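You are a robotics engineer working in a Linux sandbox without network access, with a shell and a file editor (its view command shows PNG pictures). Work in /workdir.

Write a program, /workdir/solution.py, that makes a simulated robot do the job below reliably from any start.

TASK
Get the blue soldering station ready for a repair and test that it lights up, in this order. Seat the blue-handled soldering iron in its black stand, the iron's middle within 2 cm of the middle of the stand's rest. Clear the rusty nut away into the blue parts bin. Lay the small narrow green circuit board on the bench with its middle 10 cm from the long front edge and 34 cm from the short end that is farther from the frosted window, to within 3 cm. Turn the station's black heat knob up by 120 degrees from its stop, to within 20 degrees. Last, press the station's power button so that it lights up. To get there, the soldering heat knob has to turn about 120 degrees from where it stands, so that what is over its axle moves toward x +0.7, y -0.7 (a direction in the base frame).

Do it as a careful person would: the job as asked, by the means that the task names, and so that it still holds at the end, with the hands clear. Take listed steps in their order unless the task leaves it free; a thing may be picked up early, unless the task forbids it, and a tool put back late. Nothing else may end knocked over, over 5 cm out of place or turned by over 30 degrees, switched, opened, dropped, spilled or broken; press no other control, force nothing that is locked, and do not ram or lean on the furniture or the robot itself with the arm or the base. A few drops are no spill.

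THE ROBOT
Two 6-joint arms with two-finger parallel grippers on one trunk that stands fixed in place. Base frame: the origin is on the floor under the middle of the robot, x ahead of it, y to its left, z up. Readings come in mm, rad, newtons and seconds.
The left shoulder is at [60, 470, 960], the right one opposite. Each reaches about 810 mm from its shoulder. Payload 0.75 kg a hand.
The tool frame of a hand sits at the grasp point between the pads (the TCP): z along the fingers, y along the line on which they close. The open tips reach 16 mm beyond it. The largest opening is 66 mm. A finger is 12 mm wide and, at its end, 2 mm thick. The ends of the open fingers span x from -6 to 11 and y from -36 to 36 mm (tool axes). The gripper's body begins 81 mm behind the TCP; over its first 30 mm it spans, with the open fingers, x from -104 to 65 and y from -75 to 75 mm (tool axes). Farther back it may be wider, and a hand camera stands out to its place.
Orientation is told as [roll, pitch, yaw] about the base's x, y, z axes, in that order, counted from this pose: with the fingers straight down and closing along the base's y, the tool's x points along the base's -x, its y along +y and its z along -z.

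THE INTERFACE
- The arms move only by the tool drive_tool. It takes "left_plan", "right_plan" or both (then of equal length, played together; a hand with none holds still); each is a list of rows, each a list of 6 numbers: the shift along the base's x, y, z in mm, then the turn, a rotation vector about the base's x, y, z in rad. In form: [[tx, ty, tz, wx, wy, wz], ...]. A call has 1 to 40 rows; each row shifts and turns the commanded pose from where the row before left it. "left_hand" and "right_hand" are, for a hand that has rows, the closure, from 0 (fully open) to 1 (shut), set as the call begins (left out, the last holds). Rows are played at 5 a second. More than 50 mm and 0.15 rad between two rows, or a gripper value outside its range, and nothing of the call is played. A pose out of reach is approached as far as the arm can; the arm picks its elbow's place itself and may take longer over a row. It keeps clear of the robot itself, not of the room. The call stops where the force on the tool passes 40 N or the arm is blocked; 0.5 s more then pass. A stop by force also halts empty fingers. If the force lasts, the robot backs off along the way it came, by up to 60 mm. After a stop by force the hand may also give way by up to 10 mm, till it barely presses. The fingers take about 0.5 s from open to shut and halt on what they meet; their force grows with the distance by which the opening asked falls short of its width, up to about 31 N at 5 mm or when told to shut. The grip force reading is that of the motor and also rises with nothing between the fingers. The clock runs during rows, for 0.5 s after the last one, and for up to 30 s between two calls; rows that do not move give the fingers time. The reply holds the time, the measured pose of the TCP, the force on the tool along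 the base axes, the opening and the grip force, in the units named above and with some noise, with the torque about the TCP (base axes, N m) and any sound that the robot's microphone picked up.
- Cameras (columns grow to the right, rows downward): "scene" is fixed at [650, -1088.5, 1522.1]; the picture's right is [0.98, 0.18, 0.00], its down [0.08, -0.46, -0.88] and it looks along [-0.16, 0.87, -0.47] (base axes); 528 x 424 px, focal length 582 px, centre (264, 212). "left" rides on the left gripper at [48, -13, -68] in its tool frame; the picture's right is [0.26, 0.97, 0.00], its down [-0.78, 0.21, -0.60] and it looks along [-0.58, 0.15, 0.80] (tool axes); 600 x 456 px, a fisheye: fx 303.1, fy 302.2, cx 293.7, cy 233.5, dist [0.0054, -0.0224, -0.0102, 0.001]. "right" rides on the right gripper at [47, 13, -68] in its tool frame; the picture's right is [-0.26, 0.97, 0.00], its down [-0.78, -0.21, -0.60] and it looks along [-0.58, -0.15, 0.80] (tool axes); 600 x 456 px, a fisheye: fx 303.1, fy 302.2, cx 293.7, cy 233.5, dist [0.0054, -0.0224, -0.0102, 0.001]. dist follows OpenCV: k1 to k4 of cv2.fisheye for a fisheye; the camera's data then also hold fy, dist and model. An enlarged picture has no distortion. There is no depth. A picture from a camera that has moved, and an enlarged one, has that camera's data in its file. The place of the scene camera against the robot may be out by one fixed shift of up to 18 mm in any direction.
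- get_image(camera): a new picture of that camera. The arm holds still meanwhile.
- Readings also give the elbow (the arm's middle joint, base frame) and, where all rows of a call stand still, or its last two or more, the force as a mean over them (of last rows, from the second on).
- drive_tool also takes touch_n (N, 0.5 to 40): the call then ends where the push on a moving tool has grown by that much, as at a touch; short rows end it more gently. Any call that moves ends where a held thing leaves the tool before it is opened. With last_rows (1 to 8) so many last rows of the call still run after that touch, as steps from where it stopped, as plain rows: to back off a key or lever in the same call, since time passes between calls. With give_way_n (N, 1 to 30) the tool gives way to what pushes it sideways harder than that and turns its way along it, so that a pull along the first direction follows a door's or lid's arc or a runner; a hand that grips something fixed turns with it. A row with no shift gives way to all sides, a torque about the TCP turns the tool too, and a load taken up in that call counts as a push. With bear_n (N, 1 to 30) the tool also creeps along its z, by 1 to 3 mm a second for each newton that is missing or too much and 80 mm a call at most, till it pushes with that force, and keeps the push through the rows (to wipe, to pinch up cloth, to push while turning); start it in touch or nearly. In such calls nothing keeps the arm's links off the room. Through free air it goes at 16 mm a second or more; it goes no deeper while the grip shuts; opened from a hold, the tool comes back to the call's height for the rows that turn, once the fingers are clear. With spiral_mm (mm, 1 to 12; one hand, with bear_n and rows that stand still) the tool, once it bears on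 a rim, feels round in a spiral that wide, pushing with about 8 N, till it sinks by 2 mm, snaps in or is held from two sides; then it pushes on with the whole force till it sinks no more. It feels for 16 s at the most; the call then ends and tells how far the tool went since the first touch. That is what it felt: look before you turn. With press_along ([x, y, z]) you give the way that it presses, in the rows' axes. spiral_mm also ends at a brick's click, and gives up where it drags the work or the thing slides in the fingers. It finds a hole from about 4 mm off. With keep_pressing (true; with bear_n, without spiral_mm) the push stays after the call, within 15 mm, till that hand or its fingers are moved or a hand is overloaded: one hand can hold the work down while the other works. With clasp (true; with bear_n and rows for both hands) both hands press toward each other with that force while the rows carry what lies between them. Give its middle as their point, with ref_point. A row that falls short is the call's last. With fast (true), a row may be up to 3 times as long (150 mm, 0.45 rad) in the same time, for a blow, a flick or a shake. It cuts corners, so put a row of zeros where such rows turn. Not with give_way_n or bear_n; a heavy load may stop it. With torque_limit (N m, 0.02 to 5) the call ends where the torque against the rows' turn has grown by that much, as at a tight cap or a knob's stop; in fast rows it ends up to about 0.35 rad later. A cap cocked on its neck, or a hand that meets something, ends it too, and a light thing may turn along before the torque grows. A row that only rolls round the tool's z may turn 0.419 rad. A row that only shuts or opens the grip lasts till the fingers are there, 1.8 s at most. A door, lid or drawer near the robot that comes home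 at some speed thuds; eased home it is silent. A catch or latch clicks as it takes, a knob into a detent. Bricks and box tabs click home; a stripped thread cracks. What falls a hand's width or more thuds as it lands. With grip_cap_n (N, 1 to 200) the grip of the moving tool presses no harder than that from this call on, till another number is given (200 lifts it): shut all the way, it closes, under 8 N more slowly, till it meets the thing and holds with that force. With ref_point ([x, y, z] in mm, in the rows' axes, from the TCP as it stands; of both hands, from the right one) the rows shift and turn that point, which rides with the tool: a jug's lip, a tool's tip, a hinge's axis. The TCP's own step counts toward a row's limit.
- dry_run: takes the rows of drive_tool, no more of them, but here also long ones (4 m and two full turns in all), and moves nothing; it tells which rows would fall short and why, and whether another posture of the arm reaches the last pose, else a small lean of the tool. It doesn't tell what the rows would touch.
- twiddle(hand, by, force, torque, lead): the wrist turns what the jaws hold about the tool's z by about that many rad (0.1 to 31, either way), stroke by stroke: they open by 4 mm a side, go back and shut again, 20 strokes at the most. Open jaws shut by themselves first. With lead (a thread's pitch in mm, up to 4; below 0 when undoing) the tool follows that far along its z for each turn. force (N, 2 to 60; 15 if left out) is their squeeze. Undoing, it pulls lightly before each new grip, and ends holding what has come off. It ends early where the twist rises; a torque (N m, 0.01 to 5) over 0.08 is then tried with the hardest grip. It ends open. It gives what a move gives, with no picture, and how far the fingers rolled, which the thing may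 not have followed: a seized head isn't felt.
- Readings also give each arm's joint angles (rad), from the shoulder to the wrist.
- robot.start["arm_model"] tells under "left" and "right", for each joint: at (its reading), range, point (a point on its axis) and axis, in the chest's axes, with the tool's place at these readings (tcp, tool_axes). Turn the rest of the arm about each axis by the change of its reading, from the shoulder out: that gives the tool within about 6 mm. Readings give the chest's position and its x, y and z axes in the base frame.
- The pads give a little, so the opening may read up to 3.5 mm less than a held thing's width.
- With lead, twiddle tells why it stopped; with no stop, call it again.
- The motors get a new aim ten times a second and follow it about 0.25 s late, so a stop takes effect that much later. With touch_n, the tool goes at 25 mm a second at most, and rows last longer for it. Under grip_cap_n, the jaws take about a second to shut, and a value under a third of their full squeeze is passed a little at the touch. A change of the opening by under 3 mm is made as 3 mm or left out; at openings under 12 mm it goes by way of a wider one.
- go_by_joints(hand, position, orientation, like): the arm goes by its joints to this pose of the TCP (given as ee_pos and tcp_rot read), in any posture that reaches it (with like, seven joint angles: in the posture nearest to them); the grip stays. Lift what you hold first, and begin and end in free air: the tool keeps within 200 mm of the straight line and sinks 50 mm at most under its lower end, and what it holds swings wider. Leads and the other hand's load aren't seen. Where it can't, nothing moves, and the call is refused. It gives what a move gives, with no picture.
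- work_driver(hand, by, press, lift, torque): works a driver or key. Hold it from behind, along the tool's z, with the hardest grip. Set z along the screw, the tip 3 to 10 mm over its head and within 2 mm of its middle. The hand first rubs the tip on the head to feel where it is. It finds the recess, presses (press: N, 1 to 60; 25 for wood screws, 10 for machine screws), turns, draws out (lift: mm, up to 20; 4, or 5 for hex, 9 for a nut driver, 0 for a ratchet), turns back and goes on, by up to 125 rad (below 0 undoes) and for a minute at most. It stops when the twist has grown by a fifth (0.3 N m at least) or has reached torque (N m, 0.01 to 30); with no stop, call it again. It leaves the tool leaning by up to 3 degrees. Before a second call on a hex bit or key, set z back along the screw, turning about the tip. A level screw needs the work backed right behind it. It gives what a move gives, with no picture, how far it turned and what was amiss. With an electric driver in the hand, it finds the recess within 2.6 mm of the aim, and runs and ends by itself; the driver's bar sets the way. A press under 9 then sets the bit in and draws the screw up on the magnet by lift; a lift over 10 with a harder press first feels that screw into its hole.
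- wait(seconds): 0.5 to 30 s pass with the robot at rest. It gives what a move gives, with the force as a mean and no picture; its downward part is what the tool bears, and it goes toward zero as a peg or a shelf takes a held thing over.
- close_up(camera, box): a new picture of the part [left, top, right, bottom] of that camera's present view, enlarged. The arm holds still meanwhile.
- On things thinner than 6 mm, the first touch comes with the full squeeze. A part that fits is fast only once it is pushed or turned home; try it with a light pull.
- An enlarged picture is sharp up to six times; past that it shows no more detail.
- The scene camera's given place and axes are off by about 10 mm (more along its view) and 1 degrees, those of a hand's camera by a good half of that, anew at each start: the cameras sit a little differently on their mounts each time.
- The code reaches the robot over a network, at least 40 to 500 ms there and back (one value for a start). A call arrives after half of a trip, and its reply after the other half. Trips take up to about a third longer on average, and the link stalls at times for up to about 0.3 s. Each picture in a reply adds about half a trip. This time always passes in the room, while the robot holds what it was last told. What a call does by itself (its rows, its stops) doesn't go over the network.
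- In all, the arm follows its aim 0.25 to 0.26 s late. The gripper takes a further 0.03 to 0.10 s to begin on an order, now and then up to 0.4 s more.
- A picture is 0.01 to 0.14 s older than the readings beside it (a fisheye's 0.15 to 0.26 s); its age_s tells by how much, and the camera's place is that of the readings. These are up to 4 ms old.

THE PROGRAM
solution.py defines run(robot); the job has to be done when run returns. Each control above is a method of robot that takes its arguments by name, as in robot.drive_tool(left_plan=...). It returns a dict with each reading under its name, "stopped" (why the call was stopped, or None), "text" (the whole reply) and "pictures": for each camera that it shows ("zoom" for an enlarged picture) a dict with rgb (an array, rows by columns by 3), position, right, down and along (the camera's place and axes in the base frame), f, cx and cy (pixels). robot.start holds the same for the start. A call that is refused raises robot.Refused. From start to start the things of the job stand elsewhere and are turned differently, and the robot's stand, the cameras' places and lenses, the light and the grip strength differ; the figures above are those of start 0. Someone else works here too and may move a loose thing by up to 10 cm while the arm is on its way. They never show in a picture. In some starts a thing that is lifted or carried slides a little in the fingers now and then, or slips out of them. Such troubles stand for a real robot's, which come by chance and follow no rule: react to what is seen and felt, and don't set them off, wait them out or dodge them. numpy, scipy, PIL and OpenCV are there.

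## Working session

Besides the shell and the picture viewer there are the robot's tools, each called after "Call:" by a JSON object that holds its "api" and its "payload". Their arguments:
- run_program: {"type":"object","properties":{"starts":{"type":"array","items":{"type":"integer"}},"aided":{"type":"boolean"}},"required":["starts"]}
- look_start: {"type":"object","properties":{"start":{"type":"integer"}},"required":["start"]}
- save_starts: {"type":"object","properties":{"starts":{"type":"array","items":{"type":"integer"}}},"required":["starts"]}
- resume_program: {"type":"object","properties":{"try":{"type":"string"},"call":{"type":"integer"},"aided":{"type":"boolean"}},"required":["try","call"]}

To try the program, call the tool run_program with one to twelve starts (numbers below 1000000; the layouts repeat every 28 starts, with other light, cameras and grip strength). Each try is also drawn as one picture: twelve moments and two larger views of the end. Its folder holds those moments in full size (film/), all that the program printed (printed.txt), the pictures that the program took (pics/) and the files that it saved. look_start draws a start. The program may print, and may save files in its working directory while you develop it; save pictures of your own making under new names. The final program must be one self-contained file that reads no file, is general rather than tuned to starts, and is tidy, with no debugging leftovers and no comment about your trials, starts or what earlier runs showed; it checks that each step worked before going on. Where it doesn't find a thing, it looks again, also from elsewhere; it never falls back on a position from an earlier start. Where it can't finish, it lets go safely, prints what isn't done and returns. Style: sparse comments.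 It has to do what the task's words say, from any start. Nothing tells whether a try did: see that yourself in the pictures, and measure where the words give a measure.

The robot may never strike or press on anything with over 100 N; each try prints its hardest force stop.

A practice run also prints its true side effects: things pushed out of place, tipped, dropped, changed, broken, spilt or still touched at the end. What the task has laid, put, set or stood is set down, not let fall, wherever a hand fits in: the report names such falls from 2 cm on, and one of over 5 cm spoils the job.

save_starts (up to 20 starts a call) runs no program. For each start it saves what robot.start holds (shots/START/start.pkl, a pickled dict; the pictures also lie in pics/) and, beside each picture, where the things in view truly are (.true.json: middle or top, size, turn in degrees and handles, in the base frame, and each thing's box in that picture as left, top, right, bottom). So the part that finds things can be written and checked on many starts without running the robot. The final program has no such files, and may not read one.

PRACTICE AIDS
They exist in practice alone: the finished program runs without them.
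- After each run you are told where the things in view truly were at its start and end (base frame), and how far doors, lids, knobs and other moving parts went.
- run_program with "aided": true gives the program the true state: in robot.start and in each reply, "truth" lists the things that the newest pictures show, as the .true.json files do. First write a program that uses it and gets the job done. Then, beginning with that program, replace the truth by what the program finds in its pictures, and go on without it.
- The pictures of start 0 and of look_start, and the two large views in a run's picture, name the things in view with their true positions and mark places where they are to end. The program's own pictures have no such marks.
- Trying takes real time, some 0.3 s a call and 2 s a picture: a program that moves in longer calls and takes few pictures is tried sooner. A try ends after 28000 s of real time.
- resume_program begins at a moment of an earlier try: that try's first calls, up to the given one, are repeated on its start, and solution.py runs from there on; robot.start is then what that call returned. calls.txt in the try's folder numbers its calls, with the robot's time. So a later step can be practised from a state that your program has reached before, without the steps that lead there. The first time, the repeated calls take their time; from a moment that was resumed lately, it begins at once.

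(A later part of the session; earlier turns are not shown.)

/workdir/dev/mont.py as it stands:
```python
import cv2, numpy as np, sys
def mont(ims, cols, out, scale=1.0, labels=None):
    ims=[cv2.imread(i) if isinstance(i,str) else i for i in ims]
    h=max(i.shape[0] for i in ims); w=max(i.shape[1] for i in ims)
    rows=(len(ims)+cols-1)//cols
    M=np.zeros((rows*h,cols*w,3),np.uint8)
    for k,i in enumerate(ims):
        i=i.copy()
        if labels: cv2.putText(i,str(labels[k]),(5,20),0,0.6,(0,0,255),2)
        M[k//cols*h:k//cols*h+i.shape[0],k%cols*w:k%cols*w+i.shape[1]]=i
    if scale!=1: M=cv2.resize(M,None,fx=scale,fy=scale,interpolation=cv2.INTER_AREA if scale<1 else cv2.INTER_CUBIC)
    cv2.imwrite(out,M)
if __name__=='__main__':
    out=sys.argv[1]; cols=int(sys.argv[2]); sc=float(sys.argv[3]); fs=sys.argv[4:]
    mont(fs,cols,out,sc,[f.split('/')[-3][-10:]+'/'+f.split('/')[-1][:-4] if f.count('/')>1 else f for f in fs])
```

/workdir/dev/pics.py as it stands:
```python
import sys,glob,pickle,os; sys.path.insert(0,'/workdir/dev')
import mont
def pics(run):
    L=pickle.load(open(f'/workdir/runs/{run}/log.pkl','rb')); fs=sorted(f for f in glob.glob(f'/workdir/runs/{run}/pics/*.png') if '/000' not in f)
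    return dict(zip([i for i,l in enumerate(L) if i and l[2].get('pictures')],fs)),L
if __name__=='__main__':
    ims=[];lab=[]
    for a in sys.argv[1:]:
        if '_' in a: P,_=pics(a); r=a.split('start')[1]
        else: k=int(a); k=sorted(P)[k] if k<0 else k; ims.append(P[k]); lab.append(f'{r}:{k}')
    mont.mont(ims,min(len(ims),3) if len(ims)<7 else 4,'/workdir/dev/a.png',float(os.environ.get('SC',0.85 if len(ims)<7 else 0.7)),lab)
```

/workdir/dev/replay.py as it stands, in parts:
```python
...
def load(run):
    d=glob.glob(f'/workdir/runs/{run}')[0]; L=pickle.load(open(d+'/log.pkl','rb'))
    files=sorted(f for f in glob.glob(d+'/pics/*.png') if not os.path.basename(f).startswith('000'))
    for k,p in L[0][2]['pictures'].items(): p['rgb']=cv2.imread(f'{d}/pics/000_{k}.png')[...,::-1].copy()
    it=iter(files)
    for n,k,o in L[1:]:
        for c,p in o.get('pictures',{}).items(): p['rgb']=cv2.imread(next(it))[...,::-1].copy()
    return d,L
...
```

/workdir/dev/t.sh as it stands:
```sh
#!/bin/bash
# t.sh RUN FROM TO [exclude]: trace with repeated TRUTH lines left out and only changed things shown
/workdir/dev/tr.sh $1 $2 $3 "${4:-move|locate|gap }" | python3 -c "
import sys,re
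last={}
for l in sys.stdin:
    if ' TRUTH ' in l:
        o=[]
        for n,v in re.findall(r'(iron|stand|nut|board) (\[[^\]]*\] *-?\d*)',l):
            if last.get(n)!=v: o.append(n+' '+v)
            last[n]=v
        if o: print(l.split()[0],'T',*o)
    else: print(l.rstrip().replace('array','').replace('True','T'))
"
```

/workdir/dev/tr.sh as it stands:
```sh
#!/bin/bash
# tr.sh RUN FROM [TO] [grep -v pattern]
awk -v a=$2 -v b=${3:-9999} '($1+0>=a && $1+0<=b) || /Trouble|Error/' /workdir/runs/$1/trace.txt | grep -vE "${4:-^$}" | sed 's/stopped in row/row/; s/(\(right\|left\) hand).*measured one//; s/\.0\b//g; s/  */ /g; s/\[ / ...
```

```bash
cd /workdir; tail -25 runs/023_start27/trace.txt | cut -c1-200; dev/t.sh 023_start9 0 400 'locate|  move|gap .* ->|find bin|find stand|find iron|find cb|# scan|# review|load ' | cut -c1-170 | head -120
```

```text
240   move right 29 calls 1 at [ 350. -310. 1100.] err [ 0.4 -0.6 -0.4] F [ 0.  0. -8.] gap 65.9 
241 TRUTH
241 locate right True jump [ 1.8 -0.9  1.7] [ 0.1 -0.2 -0.2]
242   move right 13 calls 1 at [ 227. -191. 1100.] err [ 0.9 -2.7  0.4] F [ 7. 11.  7.] gap 65.9 
243 TRUTH
243 locate right True jump [-1.4  0.1  1.3] [0.5 0.1 0. ]
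244   move right 10 calls 1 at [ 346. -165. 1099.] err [ 1.4 -1.2 -1.4] F [-10. -11.  -8.] gap 65.9 
245 TRUTH
245 locate right True jump [-0.4  0.5 -0.9] [-0.2  0.1 -0. ]
246   move right 10 calls 1 at [ 441. -238. 1147.] err [ 1.6 -1.9 -0.9] F [-16.  -9. -14.] gap 65.9 
247 TRUTH
247 locate right True jump [ 0.1 -0.2 -1. ] [-0.2 -0.  -0.1]
248   move right 22 calls 1 at [ 464. -180. 1096.] err [ 1.  -1.  -0.8] F [-17. -12. -11.] gap 65.9 
249 TRUTH
249 locate right True jump [ 0.6 -0.5 -0.2] [0.2 0.  0.1]
250   move right 12 calls 1 at [ 344.  -60. 1095.] err [ 1.8 -1.  -2.6] F [-5. -9. -6.] gap 65.9 
251 TRUTH
251 locate right True jump [-1. -0.  2.] [0.3 0.1 0.1]
251 find bin True [ 99.7 384.8  62. ] yaw 91 q 0.97 seen 1.00 moved [0. 0. 0.]
251 find stand True [117.2 113.6  31. ] yaw -70 q 0.74 seen 0.79 moved [0. 0. 0.]
251 find iron True [119.5 105.3  36.7] yaw -70 q 0.83 seen 1.00 moved [-0.5 -0.2  0.5]
251 find circuit board True [341.1  99.6   3.5] yaw 90 q 0.87 seen 1.00 moved [0.  0.5 0. ]
251 iron_offset [ 8.7 -0.6  5.7] strayed 7 ('q 0.83', 'dir', array([ 9.9,  0.1, -1.1]))
252   move right 23 calls 1 at [ 349. -425. 1145.] err [-1.2 -1.7 -0. ] F [12.  3.  7.] gap 65.9 
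calls 253 real 718 cpu 59
3 T iron [666,-244,911] -45 stand [388,-196,931] -29 nut [392,-62,906] 122 board [311,-35,903] 45
11 find nut T [100.3 138.2 6 ] yaw 21 q 0.75 seen 1.00 moved None
11 find cboard T [23.3 99.9 3.5] yaw 90 q 0.89 seen 1.00 moved None
19 ##### make_room
33 find nut T [100.3 138.2 6 ] yaw 17 q 0.70 seen 1.00 moved [0 0 0]
33 find cboard T [23.8 99.9 3.5] yaw 90 q 0.90 seen 1.00 moved [0.5 -0 0 ]
33 ##### move_aside cboard
33 board_way cost 0 gap 44 z [0 0 -10] x [-0.1 -10 0 ]
33 board_way cost 0 gap 44 z [0 0 -10] x [-0.1 -10 0 ]
36 find cboard T [23.3 99.9 3.5] yaw 90 q 0.91 seen 1.00 moved [-0.5 0 0 ]
39 ##### stow
39 snared False near 73 gate 0
39 ##### set_down
41 T board [541,-354,943] 45
48 T board [541,-355,903] 45
58 find nut T [100.3 138.2 6 ] yaw 17 q 0.74 seen 1.00 moved [0 0 0]
58 find cboard T [411.9 34.5 3.5] yaw 90 q 0.81 seen 1.00 moved [1 -1 0.2]
58 iron_offset [93 -265 -20] strayed 0 ('q 0.79','dir',([-2.5,-9.7,0 ]))
58 ##### seat_iron
58 iron_way cost 9 gap 35 z [2 3.4 -9.2] x [-9.8 0.5 -2 ]
64 seat_way cost 0.2 gap 36 z [0.3 -1 -9.9] x [-2.7 9.6 -1 ]
66 T iron [385,-201,981] -119 nut [381,-51,906] 102
66 ##### hunt stand
68 T iron [307,-128,1065] -107 nut [375,-29,906] 89
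68 seat_way cost 0.4 gap 36 z [-0.2 0.9 -10 ] x [-2.6 9.6 0.9]
70 T iron [386,-201,982] -120
79 T iron [380,-209,936] -121 stand [387,-199,931] -30
89 find nut T [65.6 148.6 6 ] yaw -76 q 0.78 seen 1.00 moved [-34.7 10.4 0 ]
89 find cboard T [411.9 35 3.5] yaw 91 q 0.81 seen 1.00 moved [0 0.5 0 ]
89 iron_offset [-11 0.8 5.1] strayed 4 ('q 0.93','dir',([-10 ,0.2,-0.9]))
89 ##### uncover_board
89 ##### move_aside cboard
89 board_way cost 9.5 gap 31 z [0 -1.2 -9.9] x [0.1 -9.9 1.2]
89 board_way cost 9.5 gap 31 z [0 -1.2 -9.9] x [0.1 -9.9 1.2]
92 find cboard T [410.9 35.5 3.5] yaw 90 q 0.91 seen 0.93 moved [-1 0.5 0 ]
95 ##### stow
95 snared T near 1 gate 0
95 ##### slide
101 T board [564,-375,903] 45
111 find nut T [66.1 148.8 6 ] yaw -79 q 0.78 seen 1.00 moved [0.5 0.1 0 ]
111 find cboard T [441.5 36 3.5] yaw 92 q 0.79 seen 1.00 moved [1 -2 0.5]
111 iron_offset [-11 1.3 5.1] strayed 4 ('q 0.93','dir',([-10 ,0.2,-0.9]))
111 ##### bin_nut
111 nut_way cost 35.2 gap 33 z [5.7 -3.1 -7.6] x [7.5 -1.7 6.4]
111 ##### move_aside nut
111 nut_way cost 37.1 gap 33 z [3.8 0.6 -9.2] x [7.5 -6.1 2.6]
111 nut_way cost 35.2 gap 33 z [5.7 -3.1 -7.6] x [7.5 -1.7 6.4]
111 nut_way cost 35.2 gap 33 z [5.7 -3.1 -7.6] x [7.5 -1.7 6.4]
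116 find nut T [65.4 149.6 6 ] yaw -72 q 0.44 seen 1.00 moved [-0.7 0.9 0 ]
120 ##### stow
120 snared T near -1 gate 0
120 ##### slide
128 T nut [375,-2,906] 63
138 find nut T [46.6 167.5 6 ] yaw 79 q 0.70 seen 1.00 moved [5.2 0 -1 ]
138 find cboard T [441.5 36.5 3.5] yaw 91 q 0.80 seen 1.00 moved [-0 0.5 0 ]
138 iron_offset [-10.5 1.6 5.2] strayed 4 ('q 0.93','dir',([-9.9,0.3,-1 ]))
138 nut_way cost 34.3 gap 33 z [3.8 0.2 -9.2] x [6.7 -6.9 2.6]
142 find nut T [45.7 168.2 6 ] yaw -39 q 0.79 seen 1.00 moved [-0.9 0.7 0 ]
145 snared T near 1 gate 0.3
145 ##### stow
145 snared T near 1 gate 0.3
145 ##### slide
152 T nut [383,27,906] 64
162 find nut T [31.9 193.5 6 ] yaw -39 q 0.71 seen 1.00 moved [1.5 -0.6 -1.3]
162 find cboard T [441.5 36.5 3.5] yaw 90 q 0.80 seen 1.00 moved [0 0 0]
162 iron_offset [-11.5 1.6 5.2] strayed 3 ('q 0.93','dir',([-9.9,0.3,-1 ]))
162 nut_way cost 37 gap 33 z [3.5 -1.5 -9.2] x [8.7 4.1 2.6]
167 find nut T [31.2 194.3 6 ] yaw 81 q 0.47 seen 1.00 moved [-0.8 0.8 0 ]
170 snared T near -1 gate 0.1
170 ##### stow
170 snared T near -1 gate 0.1
170 ##### slide
178 T nut [381,-1,906] 59
188 find nut T [49.8 171.6 6 ] yaw 78 q 0.74 seen 1.00 moved [1.2 1.3 -2.2]
188 find cboard T [441.5 36 3.5] yaw 92 q 0.80 seen 1.00 moved [-0 -0.5 0 ]
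188 iron_offset [-11 1.6 5.2] strayed 4 ('q 0.93','dir',([-9.9,0.3,-1.1]))
188 nut_way cost 42.2 gap 33 z [2.9 1.1 -9.5] x [7 -7 1.3]
193 find nut T [49.6 172.7 6 ] yaw 133 q 0.79 seen 1.00 moved [-0.3 1.1 0 ]
196 snared T near 0 gate 0.5
196 ##### stow
196 snared T near 0 gate 0.5
196 ##### slide
203 T nut [387,27,906] 68
213 find nut T [35.2 196.5 6 ] yaw 21 q 0.72 seen 1.00 moved [1.7 -1.1 -2.7]
213 find cboard T [441.5 36.5 3.5] yaw 91 q 0.80 seen 1.00 moved [-0 0.5 0 ]
213 iron_offset [-11.8 0.5 4.6] strayed 3 ('q 0.93','dir',([-9.9,0 ,-1.1]))
213 nut_way cost 32.3 gap 33 z [1.8 2.1 -9.6] x [7.7 -6.4 0 ]
217 find nut T [34.6 196.8 6 ] yaw 82 q 0.78 seen 1.00 moved [-0.6 0.3 0 ]
220 snared T near -1 gate 0.5
220 ##### stow
220 snared T near -1 gate 0.5
220 ##### slide
227 T nut [394,0,906] 69
237 find nut T [59.2 181.9 6 ] yaw 82 q 0.73 seen 1.00 moved [-0.3 1.1 -3 ]
237 find cboard T [441.5 36.5 3.5] yaw 90 q 0.80 seen 1.00 moved [0 0 0]
237 iron_offset [-11.3 -1 4.6] strayed 4 ('q 0.93','dir',([-9.9,0 ,-1.1]))
237 nut_way cost 23.5 gap 39 z [2.5 -1.1 -9.6] x [4.1 9.1 0 ]
241 find nut T [58.9 183.4 6 ] yaw 88 q 0.41 seen 1.00 moved [-0.3 1.6 0 ]
245 snared T near -3 gate 0.5
245 ##### stow
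245 snared T near -3 gate 0.5
245 ##### slide
253 T nut [382,22,908] 88
263 find nut T [33.5 190.9 6 ] yaw -17 q 0.73 seen 1.00 moved [0 0.5 -0.5]
263 find cboard T [441.5 35 3.5] yaw 91 q 0.79 seen 1.00 moved [-0 -1.5 0 ]
263 iron_offset [-11.3 0.7 4.6] strayed 4 ('q 0.93','dir',([-9.9,0.2,-1.1]))
263 nut_way cost 41.7 gap 33 z [3.6 -1.3 -9.2] x [-3.7 8.9 -2.6]
267 find nut T [35.3 189.8 6 ] yaw -72 q 0.78 seen 1.00 moved [1.7 -1.1 0 ]
270 snared T near -5 gate 0.5
270 ##### stow
270 snared T near -5 gate 0.5
270 ##### slide
277 T nut [389,-3,910] 67
287 find nut T [56.1 179 6 ] yaw 144 q 0.65 seen 1.00 moved [-3.6 4.6 -0.9]
287 find cboard T [441.5 36.5 3.5] yaw 91 q 0.80 seen 1.00 moved [-0 1.5 0 ]
287 iron_offset [-11.3 0 4.6] strayed 4 ('q 0.93','dir',([-9.9,0 ,-1.1]))
calls 289 real 844 cpu 68
```

```bash
cd /workdir; dev/t.sh 023_start27 0 400 'locate|  move|gap .* ->|find bin|find stand|find nut|find cb|# scan|# review|load ' | cut -c1-170 | head -120; grep -n TRUTH runs/023_start27/trace.txt | awk 'NF<3' | head -3; cat runs/023_start27/printed.txt
```

```text
3 T iron [571,-389,911] -45 stand [388,-169,931] 153 nut [460,-55,906] -32 board [310,-121,903] 45
11 find iron T [407.9 82.6 11 ] yaw -0 q 0.81 seen 1.00 moved None
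11 find cboard T [33.9 87.5 3.5] yaw 90 q 0.91 seen 1.00 moved None
19 ##### make_room
33 find iron T [407.4 82.6 11 ] yaw -0 q 0.77 seen 1.00 moved [-0.5 0 0 ]
33 find cboard T [33.9 87.5 3.5] yaw 90 q 0.90 seen 1.00 moved [0 0 0]
33 ##### move_aside cboard
33 board_way cost 0 gap 44 z [0 0 -10] x [-0.1 -10 0 ]
33 board_way cost 0 gap 44 z [0 0 -10] x [-0.1 -10 0 ]
36 find cboard T [33.4 87.5 3.5] yaw 90 q 0.91 seen 1.00 moved [-0.5 0 0 ]
39 ##### stow
39 snared False near 134 gate 0
39 ##### set_down
41 T board [540,-214,935] 44
49 T board [538,-212,903] 44
59 find iron T [406.4 83 11 ] yaw 1 q 0.76 seen 1.00 moved [-1 0.5 0 ]
59 find cboard T [260.3 184.2 3.5] yaw 90 q 0.89 seen 1.00 moved [-0.5 0.5 0 ]
59 iron_offset [112.7 261.2 -20 ] strayed 0 ('q 0.76','dir',([3.1,9.5,0 ]))
59 ##### move_aside nut
59 nut_way cost 7.4 gap 46 z [0.1 5.3 -8.5] x [-0.1 -8.5 -5.3]
59 nut_way cost 15.5 gap 33 z [5.4 3.7 -7.6] x [4.9 6 6.4]
59 nut_way cost 7.4 gap 46 z [0.1 5.3 -8.5] x [-0.1 -8.5 -5.3]
65 ##### stow
65 snared False near 77 gate 0
65 ##### set_down
67 T nut [328,-105,939] -18
74 T nut [326,-105,906] -18
84 find iron T [405.9 82.6 11 ] yaw -0 q 0.76 seen 1.00 moved [-0.5 -0.5 0 ]
84 find cboard T [260.3 184.7 3.5] yaw 90 q 0.89 seen 1.00 moved [0 0.5 0 ]
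84 iron_offset [113 260.6 -20 ] strayed 0 ('q 0.76','dir',([3.2,9.5,0 ]))
84 ##### seat_iron
84 iron_way cost 11.2 gap 42 z [0 3.4 -9.4] x [-10 0.1 0 ]
87 find iron T [409.9 83.1 11 ] yaw -1 q 0.83 seen 0.77 moved [4 0.5 0 ]
91 seat_way cost 0.2 gap 36 z [-0.3 1 -9.9] x [-3.1 9.4 1 ]
93 T iron [386,-171,982] -116
93 ##### hunt stand
95 T iron [307,-111,1067] -105 stand [388,-160,931] 155
95 seat_way cost 0.2 gap 36 z [-0.3 1 -9.9] x [-3.4 9.3 1 ]
97 T iron [386,-163,979] -115
106 T iron [384,-169,936] -115 stand [387,-162,931] 155
116 find iron T [119.9 105.5 35.7] yaw -70 q 0.83 seen 1.00 moved [-2 2.5 0.3]
116 find cboard T [260.3 184.2 3.5] yaw 90 q 0.89 seen 1.00 moved [-0 -0.5 0 ]
116 iron_offset [8 0 4.7] strayed 7 ('q 0.83','dir',([9.9,0 ,-1.1]))
116 ##### uncover_board
116 ##### bin_nut
116 nut_way cost 3.3 gap 46 z [4.1 -0.3 -9.1] x [9.1 -0.8 4.1]
124 snared False near 56 gate 0
124 bin_way cost 40.3 gap 32 z [6.7 1.3 -7.3] x [-7.4 1.1 -6.6]
127 T nut [605,5,1069] -152
127 stays T
138 TRUTH
138 shows_nut False
140 TRUTH
140 shows_nut False
142 TRUTH
142 shows_nut False
144 TRUTH
144 shows_nut False
147 TRUTH
147 shows_nut T
151 TRUTH
153 TRUTH
155 TRUTH
157 TRUTH
159 TRUTH
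161 TRUTH
161 find iron T [119.9 105.5 36.2] yaw -70 q 0.83 seen 1.00 moved [0 -0.1 0.5]
161 find cboard T [260.8 184.2 3.5] yaw 90 q 0.89 seen 1.00 moved [0.5 -0 0 ]
161 iron_offset [8.1 0 5.2] strayed 7 ('q 0.83','dir',([9.9,0 ,-1.1]))
161 ##### lay_board
161 board_way cost 0 gap 44 z [0 0 -10] x [0.1 10 0 ]
165 TRUTH
165 find cboard T [260.3 184.7 3.5] yaw 90 q 0.91 seen 1.00 moved [-0.5 0.5 0 ]
169 snared False near 68 gate 0
169 lay_way cost 0 gap 34 z [-0 0.1 -10 ] x [0 10 0.1]
171 TRUTH
179 TRUTH
181 TRUTH
183 TRUTH
185 TRUTH
187 TRUTH
189 TRUTH
189 find iron T [119.9 105.5 36.2] yaw -70 q 0.83 seen 1.00 moved [0 0 0]
189 find cboard T [341.1 98.6 3.5] yaw 90 q 0.87 seen 1.00 moved [-0 -1 0.2]
189 iron_offset [8.6 -0.1 5.2] strayed 7 ('q 0.83','dir',([9.9,0.1,-1.1]))
189 ##### turn_knob
190 stroke_way cost 5.8 gap 34 z [4.4 6.7 -5.9] x [4.2 -7.4 -5.3]
192 TRUTH
192 pointer -113
192 stroke_way cost 6.7 gap 34 z [4 7.2 -5.7] x [5.1 -6.9 -5.1]
198 stroke_way cost 3.2 gap 34 z [0.1 7.5 -6.6] x [1.7 -6.5 -7.4]
200 TRUTH
200 pointer -38
200 stroke_way cost 3 gap 34 z [0.1 7.4 -6.7] x [-0 -6.7 -7.4]
208 stroke_way cost 3 gap 34 z [-1.1 8.9 -4.4] x [-2.3 -4.5 -8.6]
210 TRUTH
210 pointer 1
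213 TRUTH
215 TRUTH
217 TRUTH
219 TRUTH
221 TRUTH
223 TRUTH
223 find iron T [119.9 105.5 36.2] yaw -70 q 0.83 seen 1.00 moved [0 0 0]
223 find cboard T [341.1 99.1 3.5] yaw 90 q 0.88 seen 1.00 moved [0 0.5 0 ]
223 iron_offset [8.6 -0.1 5.2] strayed 7 ('q 0.83','dir',([9.9,0.1,-1.1]))
223 ##### switch_on
224 press_way cost 2.8 gap 0 z [-2.5 8.4 -4.7] x [-4.3 -5.4 -7.3]
226 TRUTH
226 lit False
226 press_way cost 2.8 gap 0 z [-2.6 8.4 -4.7] x [-4.3 -5.4 -7.3]
236 press_way cost 2.8 gap 0 z [-2.6 8.4 -4.7] x [-4.3 -5.4 -7.3]
238 TRUTH
238 lit T
241 TRUTH
243 TRUTH
245 TRUTH
247 TRUTH
249 TRUTH
251 TRUTH
229:138 TRUTH
232:140 TRUTH
235:142 TRUTH
```

View /workdir/runs/023_start27/film.png

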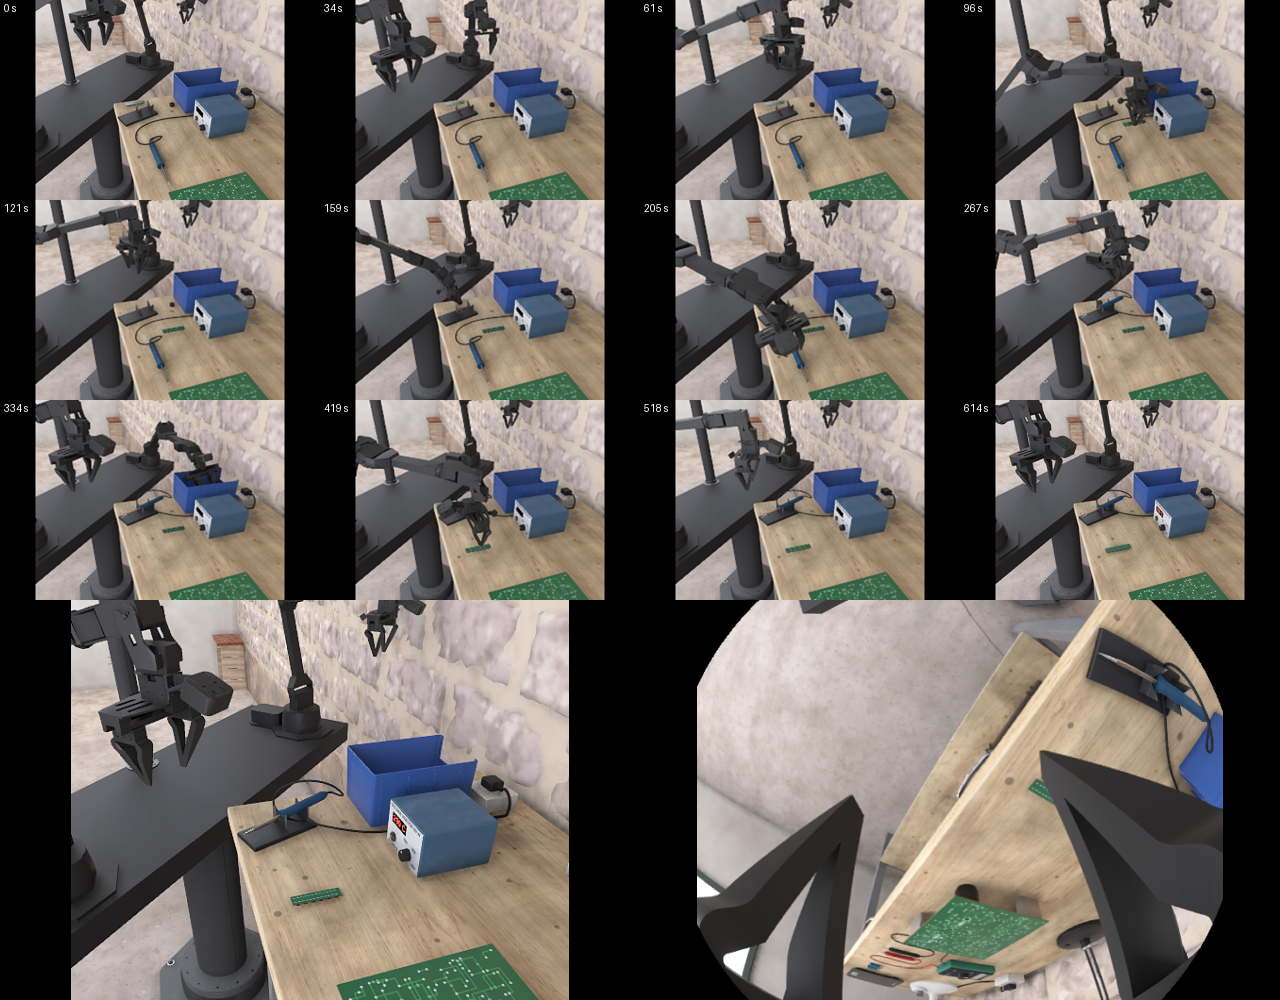

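```bash
cd /workdir; dev/t.sh 023_start27 124 148 'XXX' | cut -c1-170; python3 dev/pics.py 023_start27 127 138 140 142 144 147; python3 - <<'E'
import pickle
L=pickle.load(open('/workdir/runs/023_start27/log.pkl','rb'))
for k in range(126,140): print(k,L[k][0],L[k][2].get('heard'),len(L[k][2].get('truth',[])),L[k][2]['text'][-150:].replace('\n',' | ') if k in (136,137,138) else '')
E
```

```text
124 gap 0 -> 23 19.9
124 snared False near 56 gate 0
124 bin_way cost 40.3 gap 32 z [6.7 1.3 -7.3] x [-7.4 1.1 -6.6]
126 move L 57 calls 2 at [598 10 1075] err [0.7 -1.3 -1.2] F [-1 2 -5] gap 23
127 T iron [384,-169,936] -115 stand [387,-162,931] 155 nut [605,5,1069] -152 board [538,-212,903] 44
127 locate L False [0 0 0] [0 0 0]
127 load nut was [1.9 -0 11.2] now [2.9 -0 11.2] turn [-0 0 -0] q 0.38
127 stays T
131 move L 3 calls 4 at [598 11 1048] err [-0.2 0.4 0.6] F [8 -8 2] gap 23
132 move L 4 at [598 10 1012] err [-0.2 -1 0.4] F [-15 16 -4] gap 23
134 move L 4 calls 2 at [598 11 974] err [-0.3 0.1 -1.8] F [11 -9 3] gap 23
135 move L 4 at [598 9 956] err [0.1 -1.7 -1.7] F [-25 22 -5] gap 23
136 gap 32 -> 32 0
137 move L 2 at [599 10 977] err [0.4 -0.8 1.5] F [28 -26 4] gap 32
138 TRUTH
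138 shows_nut False
139 move L 4 at [598 12 1013] err [-0.4 1 1.9] F [14 -14 -0] gap 32
140 TRUTH
140 shows_nut False
141 move L 4 at [598 11 1047] err [0.2 0.2 -0.6] F [3 -1 -6] gap 32
142 TRUTH
142 shows_nut False
143 move L 4 at [598 12 1078] err [-0.2 0.7 0.6] F [2 -3 -5] gap 32
144 TRUTH
144 shows_nut False
145 gap 66 -> 65.9 0
146 move L 19 at [488 85 1105] err [-0.4 -0.6 0.3] F [21 -17 10] gap 65.9
147 TRUTH
147 locate L False [0 0 0] [0 0 0]
147 shows_nut T
147 ##### review
147 ##### scan
148 gap 66 -> 65.9 0.1
126 drive_tool None 13 
127 get_image None 14 
128 drive_tool None 15 
129 drive_tool None 15 
130 drive_tool None 15 
131 drive_tool None 15 
132 drive_tool None 15 
133 drive_tool None 15 
134 drive_tool None 15 
135 drive_tool None 15 
136 drive_tool None 0 llow a turn about the tool's z of: [2.967, -3.142] | chest position: [-0.2, -0.0, 959.9] | chest axes: [[1.0, 0.0, 0.0], [0.0, 1.0, 0.0], [0.0, 0.0, 1.0]]
137 drive_tool None 0 llow a turn about the tool's z of: [2.967, -3.142] | chest position: [-0.2, -0.0, 959.9] | chest axes: [[1.0, 0.0, 0.0], [0.0, 1.0, 0.0], [0.0, 0.0, 1.0]]
138 get_image None 0 taken
139 drive_tool None 0 
```

View /workdir/dev/a.png

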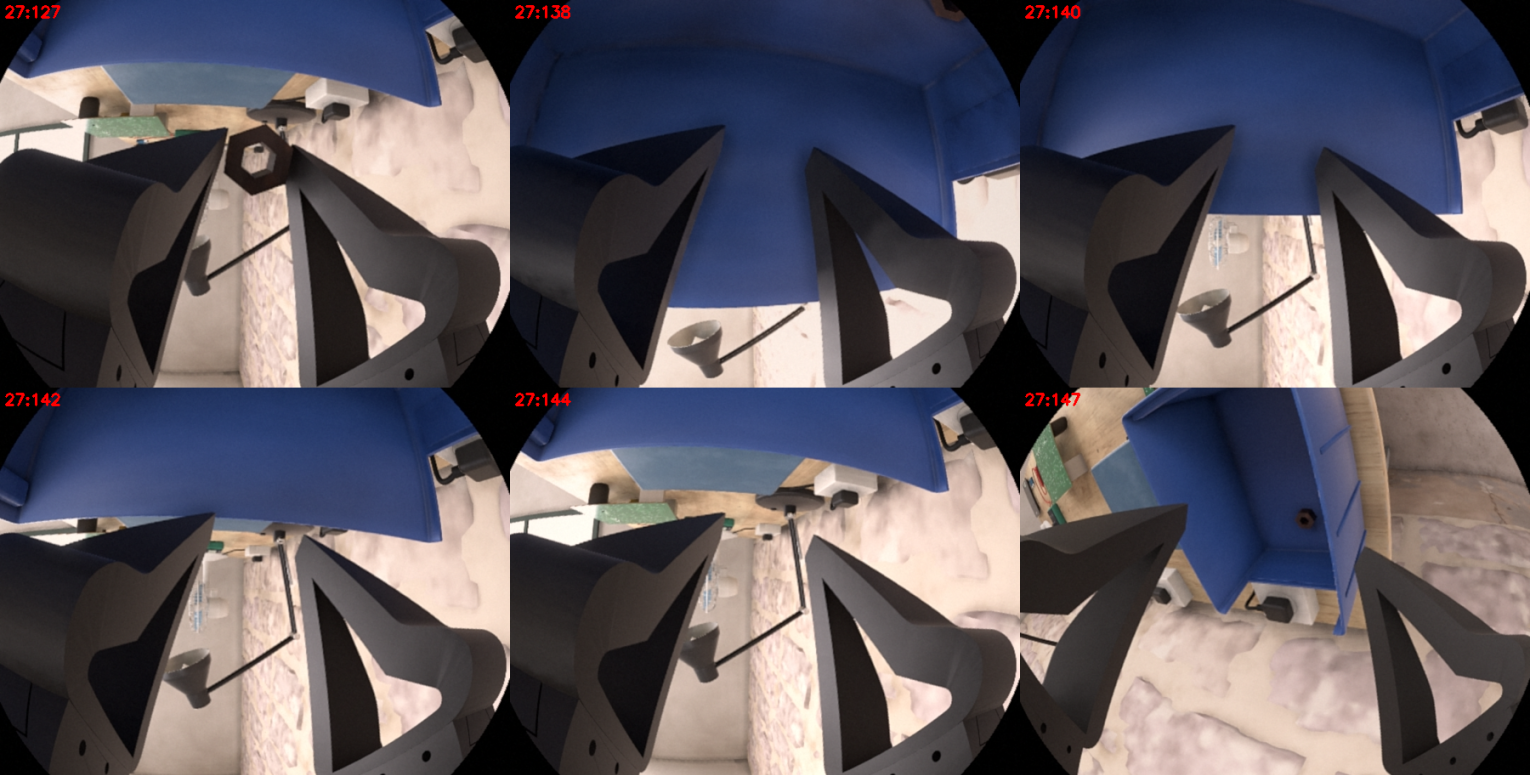

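```bash
cd /workdir; for r in runs/02[123]_start*; do echo $r $(grep -h "bin_way" $r/trace.txt | awk '{print $4}') $(grep -A3 -h "gap 32 ->" $r/trace.txt >/dev/null; grep -B1 -h "gap 32 ->" $r/trace.txt | grep move | sed 's/.* at \(\[[^]]*\]\).*/\1/'); done | sed 's/runs.//; s/_start/:/' | column -c 200; sed -n 125,142p runs/023_start27/calls.txt | cut -c1-200
```

```text
125 312.2 s drive_tool
126 316.8 s drive_tool
127 317.0 s get_image
128 318.9 s drive_tool
129 320.2 s drive_tool
130 321.5 s drive_tool
131 322.8 s drive_tool
132 324.8 s drive_tool
133 326.7 s drive_tool
134 328.0 s drive_tool
135 329.9 s drive_tool
136 332.7 s drive_tool
137 334.2 s drive_tool
138 334.4 s get_image
139 336.4 s drive_tool
140 336.6 s get_image
141 338.7 s drive_tool
142 338.9 s get_imagebash: column: command not found
```

```bash
cd /workdir; for r in runs/02[123]_start*; do echo -n "$(echo $r | sed 's/runs.//; s/_start/:/') $(grep -h "bin_way" $r/trace.txt | awk '{print $4}' | tr '\n' ' ')$(grep -B2 -h "gap 32 ->" $r/trace.txt | grep 'move left' | tail -1| sed 's/.* at \[.* \([0-9]*\)\.\] err.*/z\1/') | "; done; echo; dev/t.sh 023_start27 116 125 XXX;  dev/t.sh 022_start17 0 400 | grep -B8 -A3 bin_way | cut -c1-150
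```

```text
021:11  | 021:13 12.3 z936 | 021:16 5.6 z927 | 021:17  | 021:18 14.0 13.1 z924 | 021:21 6.4 z924 | 021:23 1.5 z920 | 021:24 7.5 z934 | 021:4 8.0 z929 | 021:5 3.9 z925 | 021:6 4.1 z926 | 021:9 4.9 z925 | 022:0 18.2 z932 | 022:1 2.8 z928 | 022:10 23.7 z926 | 022:11 4.8 z924 | 022:12 11.5 z929 | 022:14 2.4 z929 | 022:15 20.6 z931 | 022:17 30.6 z938 | 022:2 14.9 z935 | 022:3 3.7 z924 | 022:7 5.0 z929 | 022:8 6.2 z927 | 023:16 6.0 z926 | 023:18 13.8 z925 | 023:19 4.8 z925 | 023:20 4.8 4.8 z929 | 023:21 1.0 z925 | 023:22 13.4 z938 | 023:24 7.9 z929 | 023:25 2.1 z927 | 023:26 41.8 41.8 z930 | 023:27 40.3 z956 | 023:5  | 023:9  | 
116 T iron [384,-169,936] -115 stand [387,-162,931] 155 nut [326,-105,906] -18 board [538,-212,903] 44
116 locate R T [-0.8 0.2 1.7] [0.3 0 -0 ]
116 find bin T [99.7 385.3 62 ] yaw 91 q 0.97 seen 1.00 moved [-0.5 -0 0 ]
116 find stand T [117.1 113.1 31 ] yaw -70 q 0.73 seen 0.78 moved [0.1 -1.7 0 ]
116 find iron T [119.9 105.5 35.7] yaw -70 q 0.83 seen 1.00 moved [-2 2.5 0.3]
116 find nut T [34.3 110 6 ] yaw 176 q 0.70 seen 1.00 moved [0 0 0]
116 find cboard T [260.3 184.2 3.5] yaw 90 q 0.89 seen 1.00 moved [-0 -0.5 0 ]
116 iron_offset [8 0 4.7] strayed 7 ('q 0.83','dir',([9.9,0 ,-1.1]))
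116 ##### uncover_board
116 ##### bin_nut
116 nut_way cost 3.3 gap 46 z [4.1 -0.3 -9.1] x [9.1 -0.8 4.1]
117 gap 46 -> 46.1 0
118 move R 23 at [350 -423 1147] err [-0.2 -0.2 1.5] F [12 3 7] gap 65.9
120 move L 33 calls 2 at [311 -87 954] err [0.4 -1.1 0.2] F [-10 23 -4] gap 46.1
121 locate L T [1 1.5 -1.5] [0.2 0.4 0.2]
121 find nut T [34.3 110 6 ] yaw 176 q 0.76 seen 1.00 moved [0 0 0]
122 move L 4 at [318 -94 930] err [0.6 0.3 0.5] F [-9 22 -2] gap 46.1
123 move L 4 at [323 -100 915] err [0.5 0.6 2.6] F [-10 22 1] gap 46.1
124 gap 0 -> 23 19.9
124 snared False near 56 gate 0
124 bin_way cost 40.3 gap 32 z [6.7 1.3 -7.3] x [-7.4 1.1 -6.6]
```

```bash
cd /workdir; dev/t.sh 023_start21 0 260 'locate|  move|gap .* ->|find stand|find nut|find cb|find circ|# scan|# review|load ' | cut -c1-170 | head -120
```

```text
3 T iron [693,-233,911] -45 stand [480,-96,931] 112 nut [379,-4,906] 140 board [326,-97,903] 45
11 find bin T [100 380.8 62 ] yaw 89 q 0.94 seen 1.00 moved None
11 find iron T [431.4 223.9 11 ] yaw 2 q 0.76 seen 1.00 moved None
19 ##### make_room
33 find bin T [100 380.3 62 ] yaw 90 q 0.95 seen 1.00 moved [-0 -0.5 0 ]
33 find iron T [430.4 224.4 11 ] yaw 2 q 0.74 seen 1.00 moved [-1 0.5 0 ]
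33 stand_way cost 0 gap 26 z [0 0 -10] x [9.2 -4 0 ]
39 ##### slide
45 T stand [460,-124,931] 94
55 find bin T [100 379.8 62 ] yaw 90 q 0.96 seen 1.00 moved [0 -0.5 0 ]
55 find iron T [430.9 223.9 11 ] yaw 1 q 0.76 seen 1.00 moved [0.5 -0.4 0 ]
55 iron_offset [-223.2 118.8 -20 ] strayed 35 ('q 0.76','dir',([-6.9,7.3,0 ]))
55 ##### move_aside cboard
55 board_way cost 1.5 gap 44 z [0 0 -10] x [0 -10 0]
55 board_way cost 1.5 gap 44 z [0 0 -10] x [0 -10 0]
61 ##### stow
61 snared False near 55 gate 0
61 ##### set_down
63 T board [546,-351,934] 45
70 T board [544,-351,903] 45
80 find bin T [100 379.8 62 ] yaw 90 q 0.97 seen 1.00 moved [0 0 0]
80 find iron T [430.4 223.9 11 ] yaw 1 q 0.76 seen 1.00 moved [-0.5 -0 0 ]
80 iron_offset [-222.9 118.4 -20 ] strayed 35 ('q 0.76','dir',([-6.9,7.3,0 ]))
80 ##### seat_iron
80 iron_way cost 18.4 gap 35 z [4 3.2 -8.6] x [-9.2 1.2 -3.8]
83 find iron T [431.9 225 11 ] yaw 1 q 0.80 seen 0.63 moved [1.5 1.1 0 ]
86 seat_way cost 2.6 gap 36 z [2.1 2.4 -9.5] x [-6.4 -7 -3.1]
88 T iron [465,-125,977] 3
88 ##### hunt stand
90 T iron [446,-228,1066] 15
90 seat_way cost 1 gap 36 z [1.7 1.9 -9.7] x [-6.5 -7.2 -2.6]
92 T iron [467,-125,977] 3
101 T iron [476,-122,938] 9 stand [464,-123,931] 94
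111 find bin T [100 379.8 62 ] yaw 90 q 0.96 seen 1.00 moved [0 0 0]
111 find iron T [154.3 84.4 46.8] yaw -126 q 0.90 seen 1.00 moved [-44.8 -63.4 8.9]
111 iron_offset [69.1 7.4 15.8] strayed 32 ('q 0.90','dir',([9.9,1 ,0.9]))
111 iron_way cost 1.3 gap 50 z [-0.6 -0.6 -10 ] x [-5.8 -8.1 0.9]
114 find iron T [153 81.7 47.1] yaw -125 q 0.86 seen 1.00 moved [-1.4 -2.7 0.3]
118 seat_way cost 0.9 gap 36 z [-0.7 -0.8 -9.9] x [6.6 7.5 -1.1]
121 T iron [384,-130,990] -176
121 ##### hunt stand
123 T iron [361,-87,1059] -167
123 seat_way cost 2.3 gap 36 z [1.1 1.1 -9.9] x [6.6 7.3 1.5]
125 T iron [387,-126,972] -177
135 T iron [378,-137,926] -168 stand [469,-126,931] 94
145 find bin T [43.2 387.2 62 ] yaw 66 q 0.96 seen 1.00 moved [-56.8 7.4 0 ]
145 find iron T [143.8 70.4 27.5] yaw -123 q 0.95 seen 1.00 moved [-56.5 -80.5 -6.9]
145 iron_offset [90.5 7.2 -3.5] strayed 32 ('q 0.95','dir',([9.6,1.5,-2.6]))
145 iron_way cost 4.4 gap 50 z [0.3 0.4 -10 ] x [5.4 8.4 0.5]
149 find iron T [143.6 71.1 27.6] yaw -122 q 0.90 seen 0.67 moved [-0.2 0.7 0.1]
153 seat_way cost 0.5 gap 36 z [0.7 0.8 -9.9] x [-6.6 -7.4 -1 ]
156 T iron [474,-125,979] 4 stand [476,-132,931] 93
156 ##### hunt stand
158 T iron [457,-226,1073] 15
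158 seat_way cost 0.5 gap 36 z [0.7 0.8 -9.9] x [-6.6 -7.5 -1 ]
160 T iron [480,-133,980] 4
169 T iron [491,-131,936] 3 stand [478,-132,931] 93
179 find bin T [43.2 387.2 62 ] yaw 66 q 0.96 seen 1.00 moved [0 0 0]
179 find iron T [217.6 153.4 36.6] yaw 48 q 0.96 seen 1.00 moved [1.6 -0.3 0 ]
179 iron_offset [-10.9 -0 5.6] strayed 37 ('q 0.96','dir',([-10 ,0 ,-0.9]))
179 ##### uncover_board
179 ##### bin_nut
179 nut_way cost 0.8 gap 46 z [1 1 -9.9] x [7.2 6.8 1.4]
187 snared False near 29 gate 0
187 bin_way cost 1 gap 32 z [2.8 -1.3 -9.5] x [-8.7 3.9 -3.1]
190 T nut [549,113,1065] -109
190 stays T
198 T nut [548,117,910] -108
198 shows_nut False
200 shows_nut False
202 shows_nut False
204 shows_nut False
207 shows_nut T
221 find bin T [43.2 387.2 62 ] yaw 65 q 0.95 seen 1.00 moved [0 0 0]
221 find iron T [217 152 38.2] yaw 48 q 0.96 seen 1.00 moved [-0.5 -1.3 1.6]
221 iron_offset [-9.5 2.2 7.2] strayed 35 ('q 0.96','dir',([-10 ,0.2,-0.9]))
221 ##### lay_board
221 board_way cost 0 gap 44 z [0 0 -10] x [0.2 -10 0 ]
228 snared False near 218 gate 0
228 lay_way cost 0 gap 34 z [0 -0 -10] x [0 -10 0]
230 T board [539,-254,934] 45
238 T board [539,-255,903] 45
248 find bin T [43.2 387.2 62 ] yaw 65 q 0.96 seen 1.00 moved [0 0 0]
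248 find iron T [217 152 37.8] yaw 48 q 0.95 seen 1.00 moved [-0 -0 -0.4]
248 iron_offset [-10 1.2 6.8] strayed 36 ('q 0.95','dir',([-9.9,-0.1,-1 ]))
248 ##### turn_knob
249 stroke_way cost 8.3 gap 34 z [1.3 7.1 -6.9] x [1.7 -7 -6.9]
251 pointer -123.0
251 stroke_way cost 7.4 gap 34 z [1.6 7.1 -6.9] x [1.5 -7.1 -6.9]
259 stroke_way cost 5 gap 34 z [1.6 7.1 -6.9] x [1.5 -7.1 -6.9]
calls 326 real 957 cpu 65
```

```bash
cd /workdir; cat dev/collect.py | head -40; (for r in 023_start21 023_start9 023_start5; do python3 dev/collect.py $r; done) 2>&1 | tail -3
```

```text
"""collect.py RUN... : stores light copies of the views of runs, with the believed things and the truth, in dev/sets/RUN.pkl"""
import sys,os,pickle,glob; sys.path.insert(0,'/workdir/dev')
import numpy as np
from replay import replay
def one(run):
    out=f'/workdir/dev/sets/{run}.pkl'
    if os.path.exists(out): return
    try: N,job,views,snaps,L=replay(run)
    except Exception as e: print(run,'failed',repr(e)); return
    names={v:k for k,v in N.items() if isinstance(v,N['Shape'])}
    D=dict(corner=job.corner,axes=job.axes,cams={a.side:dict(vars(a.camera)) for a in (job.left,job.right)},views={})
    for k,v in views.items():
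        th=snaps[max(k,min(i for i in snaps if len(snaps[i][0])>1))][0] if k in snaps else {}
        D['views'][k]=dict(side=v.side,image=v.image,q=v.q,gap=v.gap,offset=v.offset,things={names[s]:(t.p,t.R) for s,t in th.items()},truth=L[k][2].get('truth'))
    pickle.dump(D,open(out,'wb')); print(run,len(views))
if __name__=='__main__':
    os.makedirs('/workdir/dev/sets',exist_ok=True)
    runs=[os.path.basename(d) for a in sys.argv[1:] for d in glob.glob('/workdir/runs/'+a)]
    for r in runs: one(r)
023_start9 87
Stopped: the nut does not get into the bin. Not done: nut in the bin, circuit board in its place, heat knob turned up, station switched on.
023_start5 76
```

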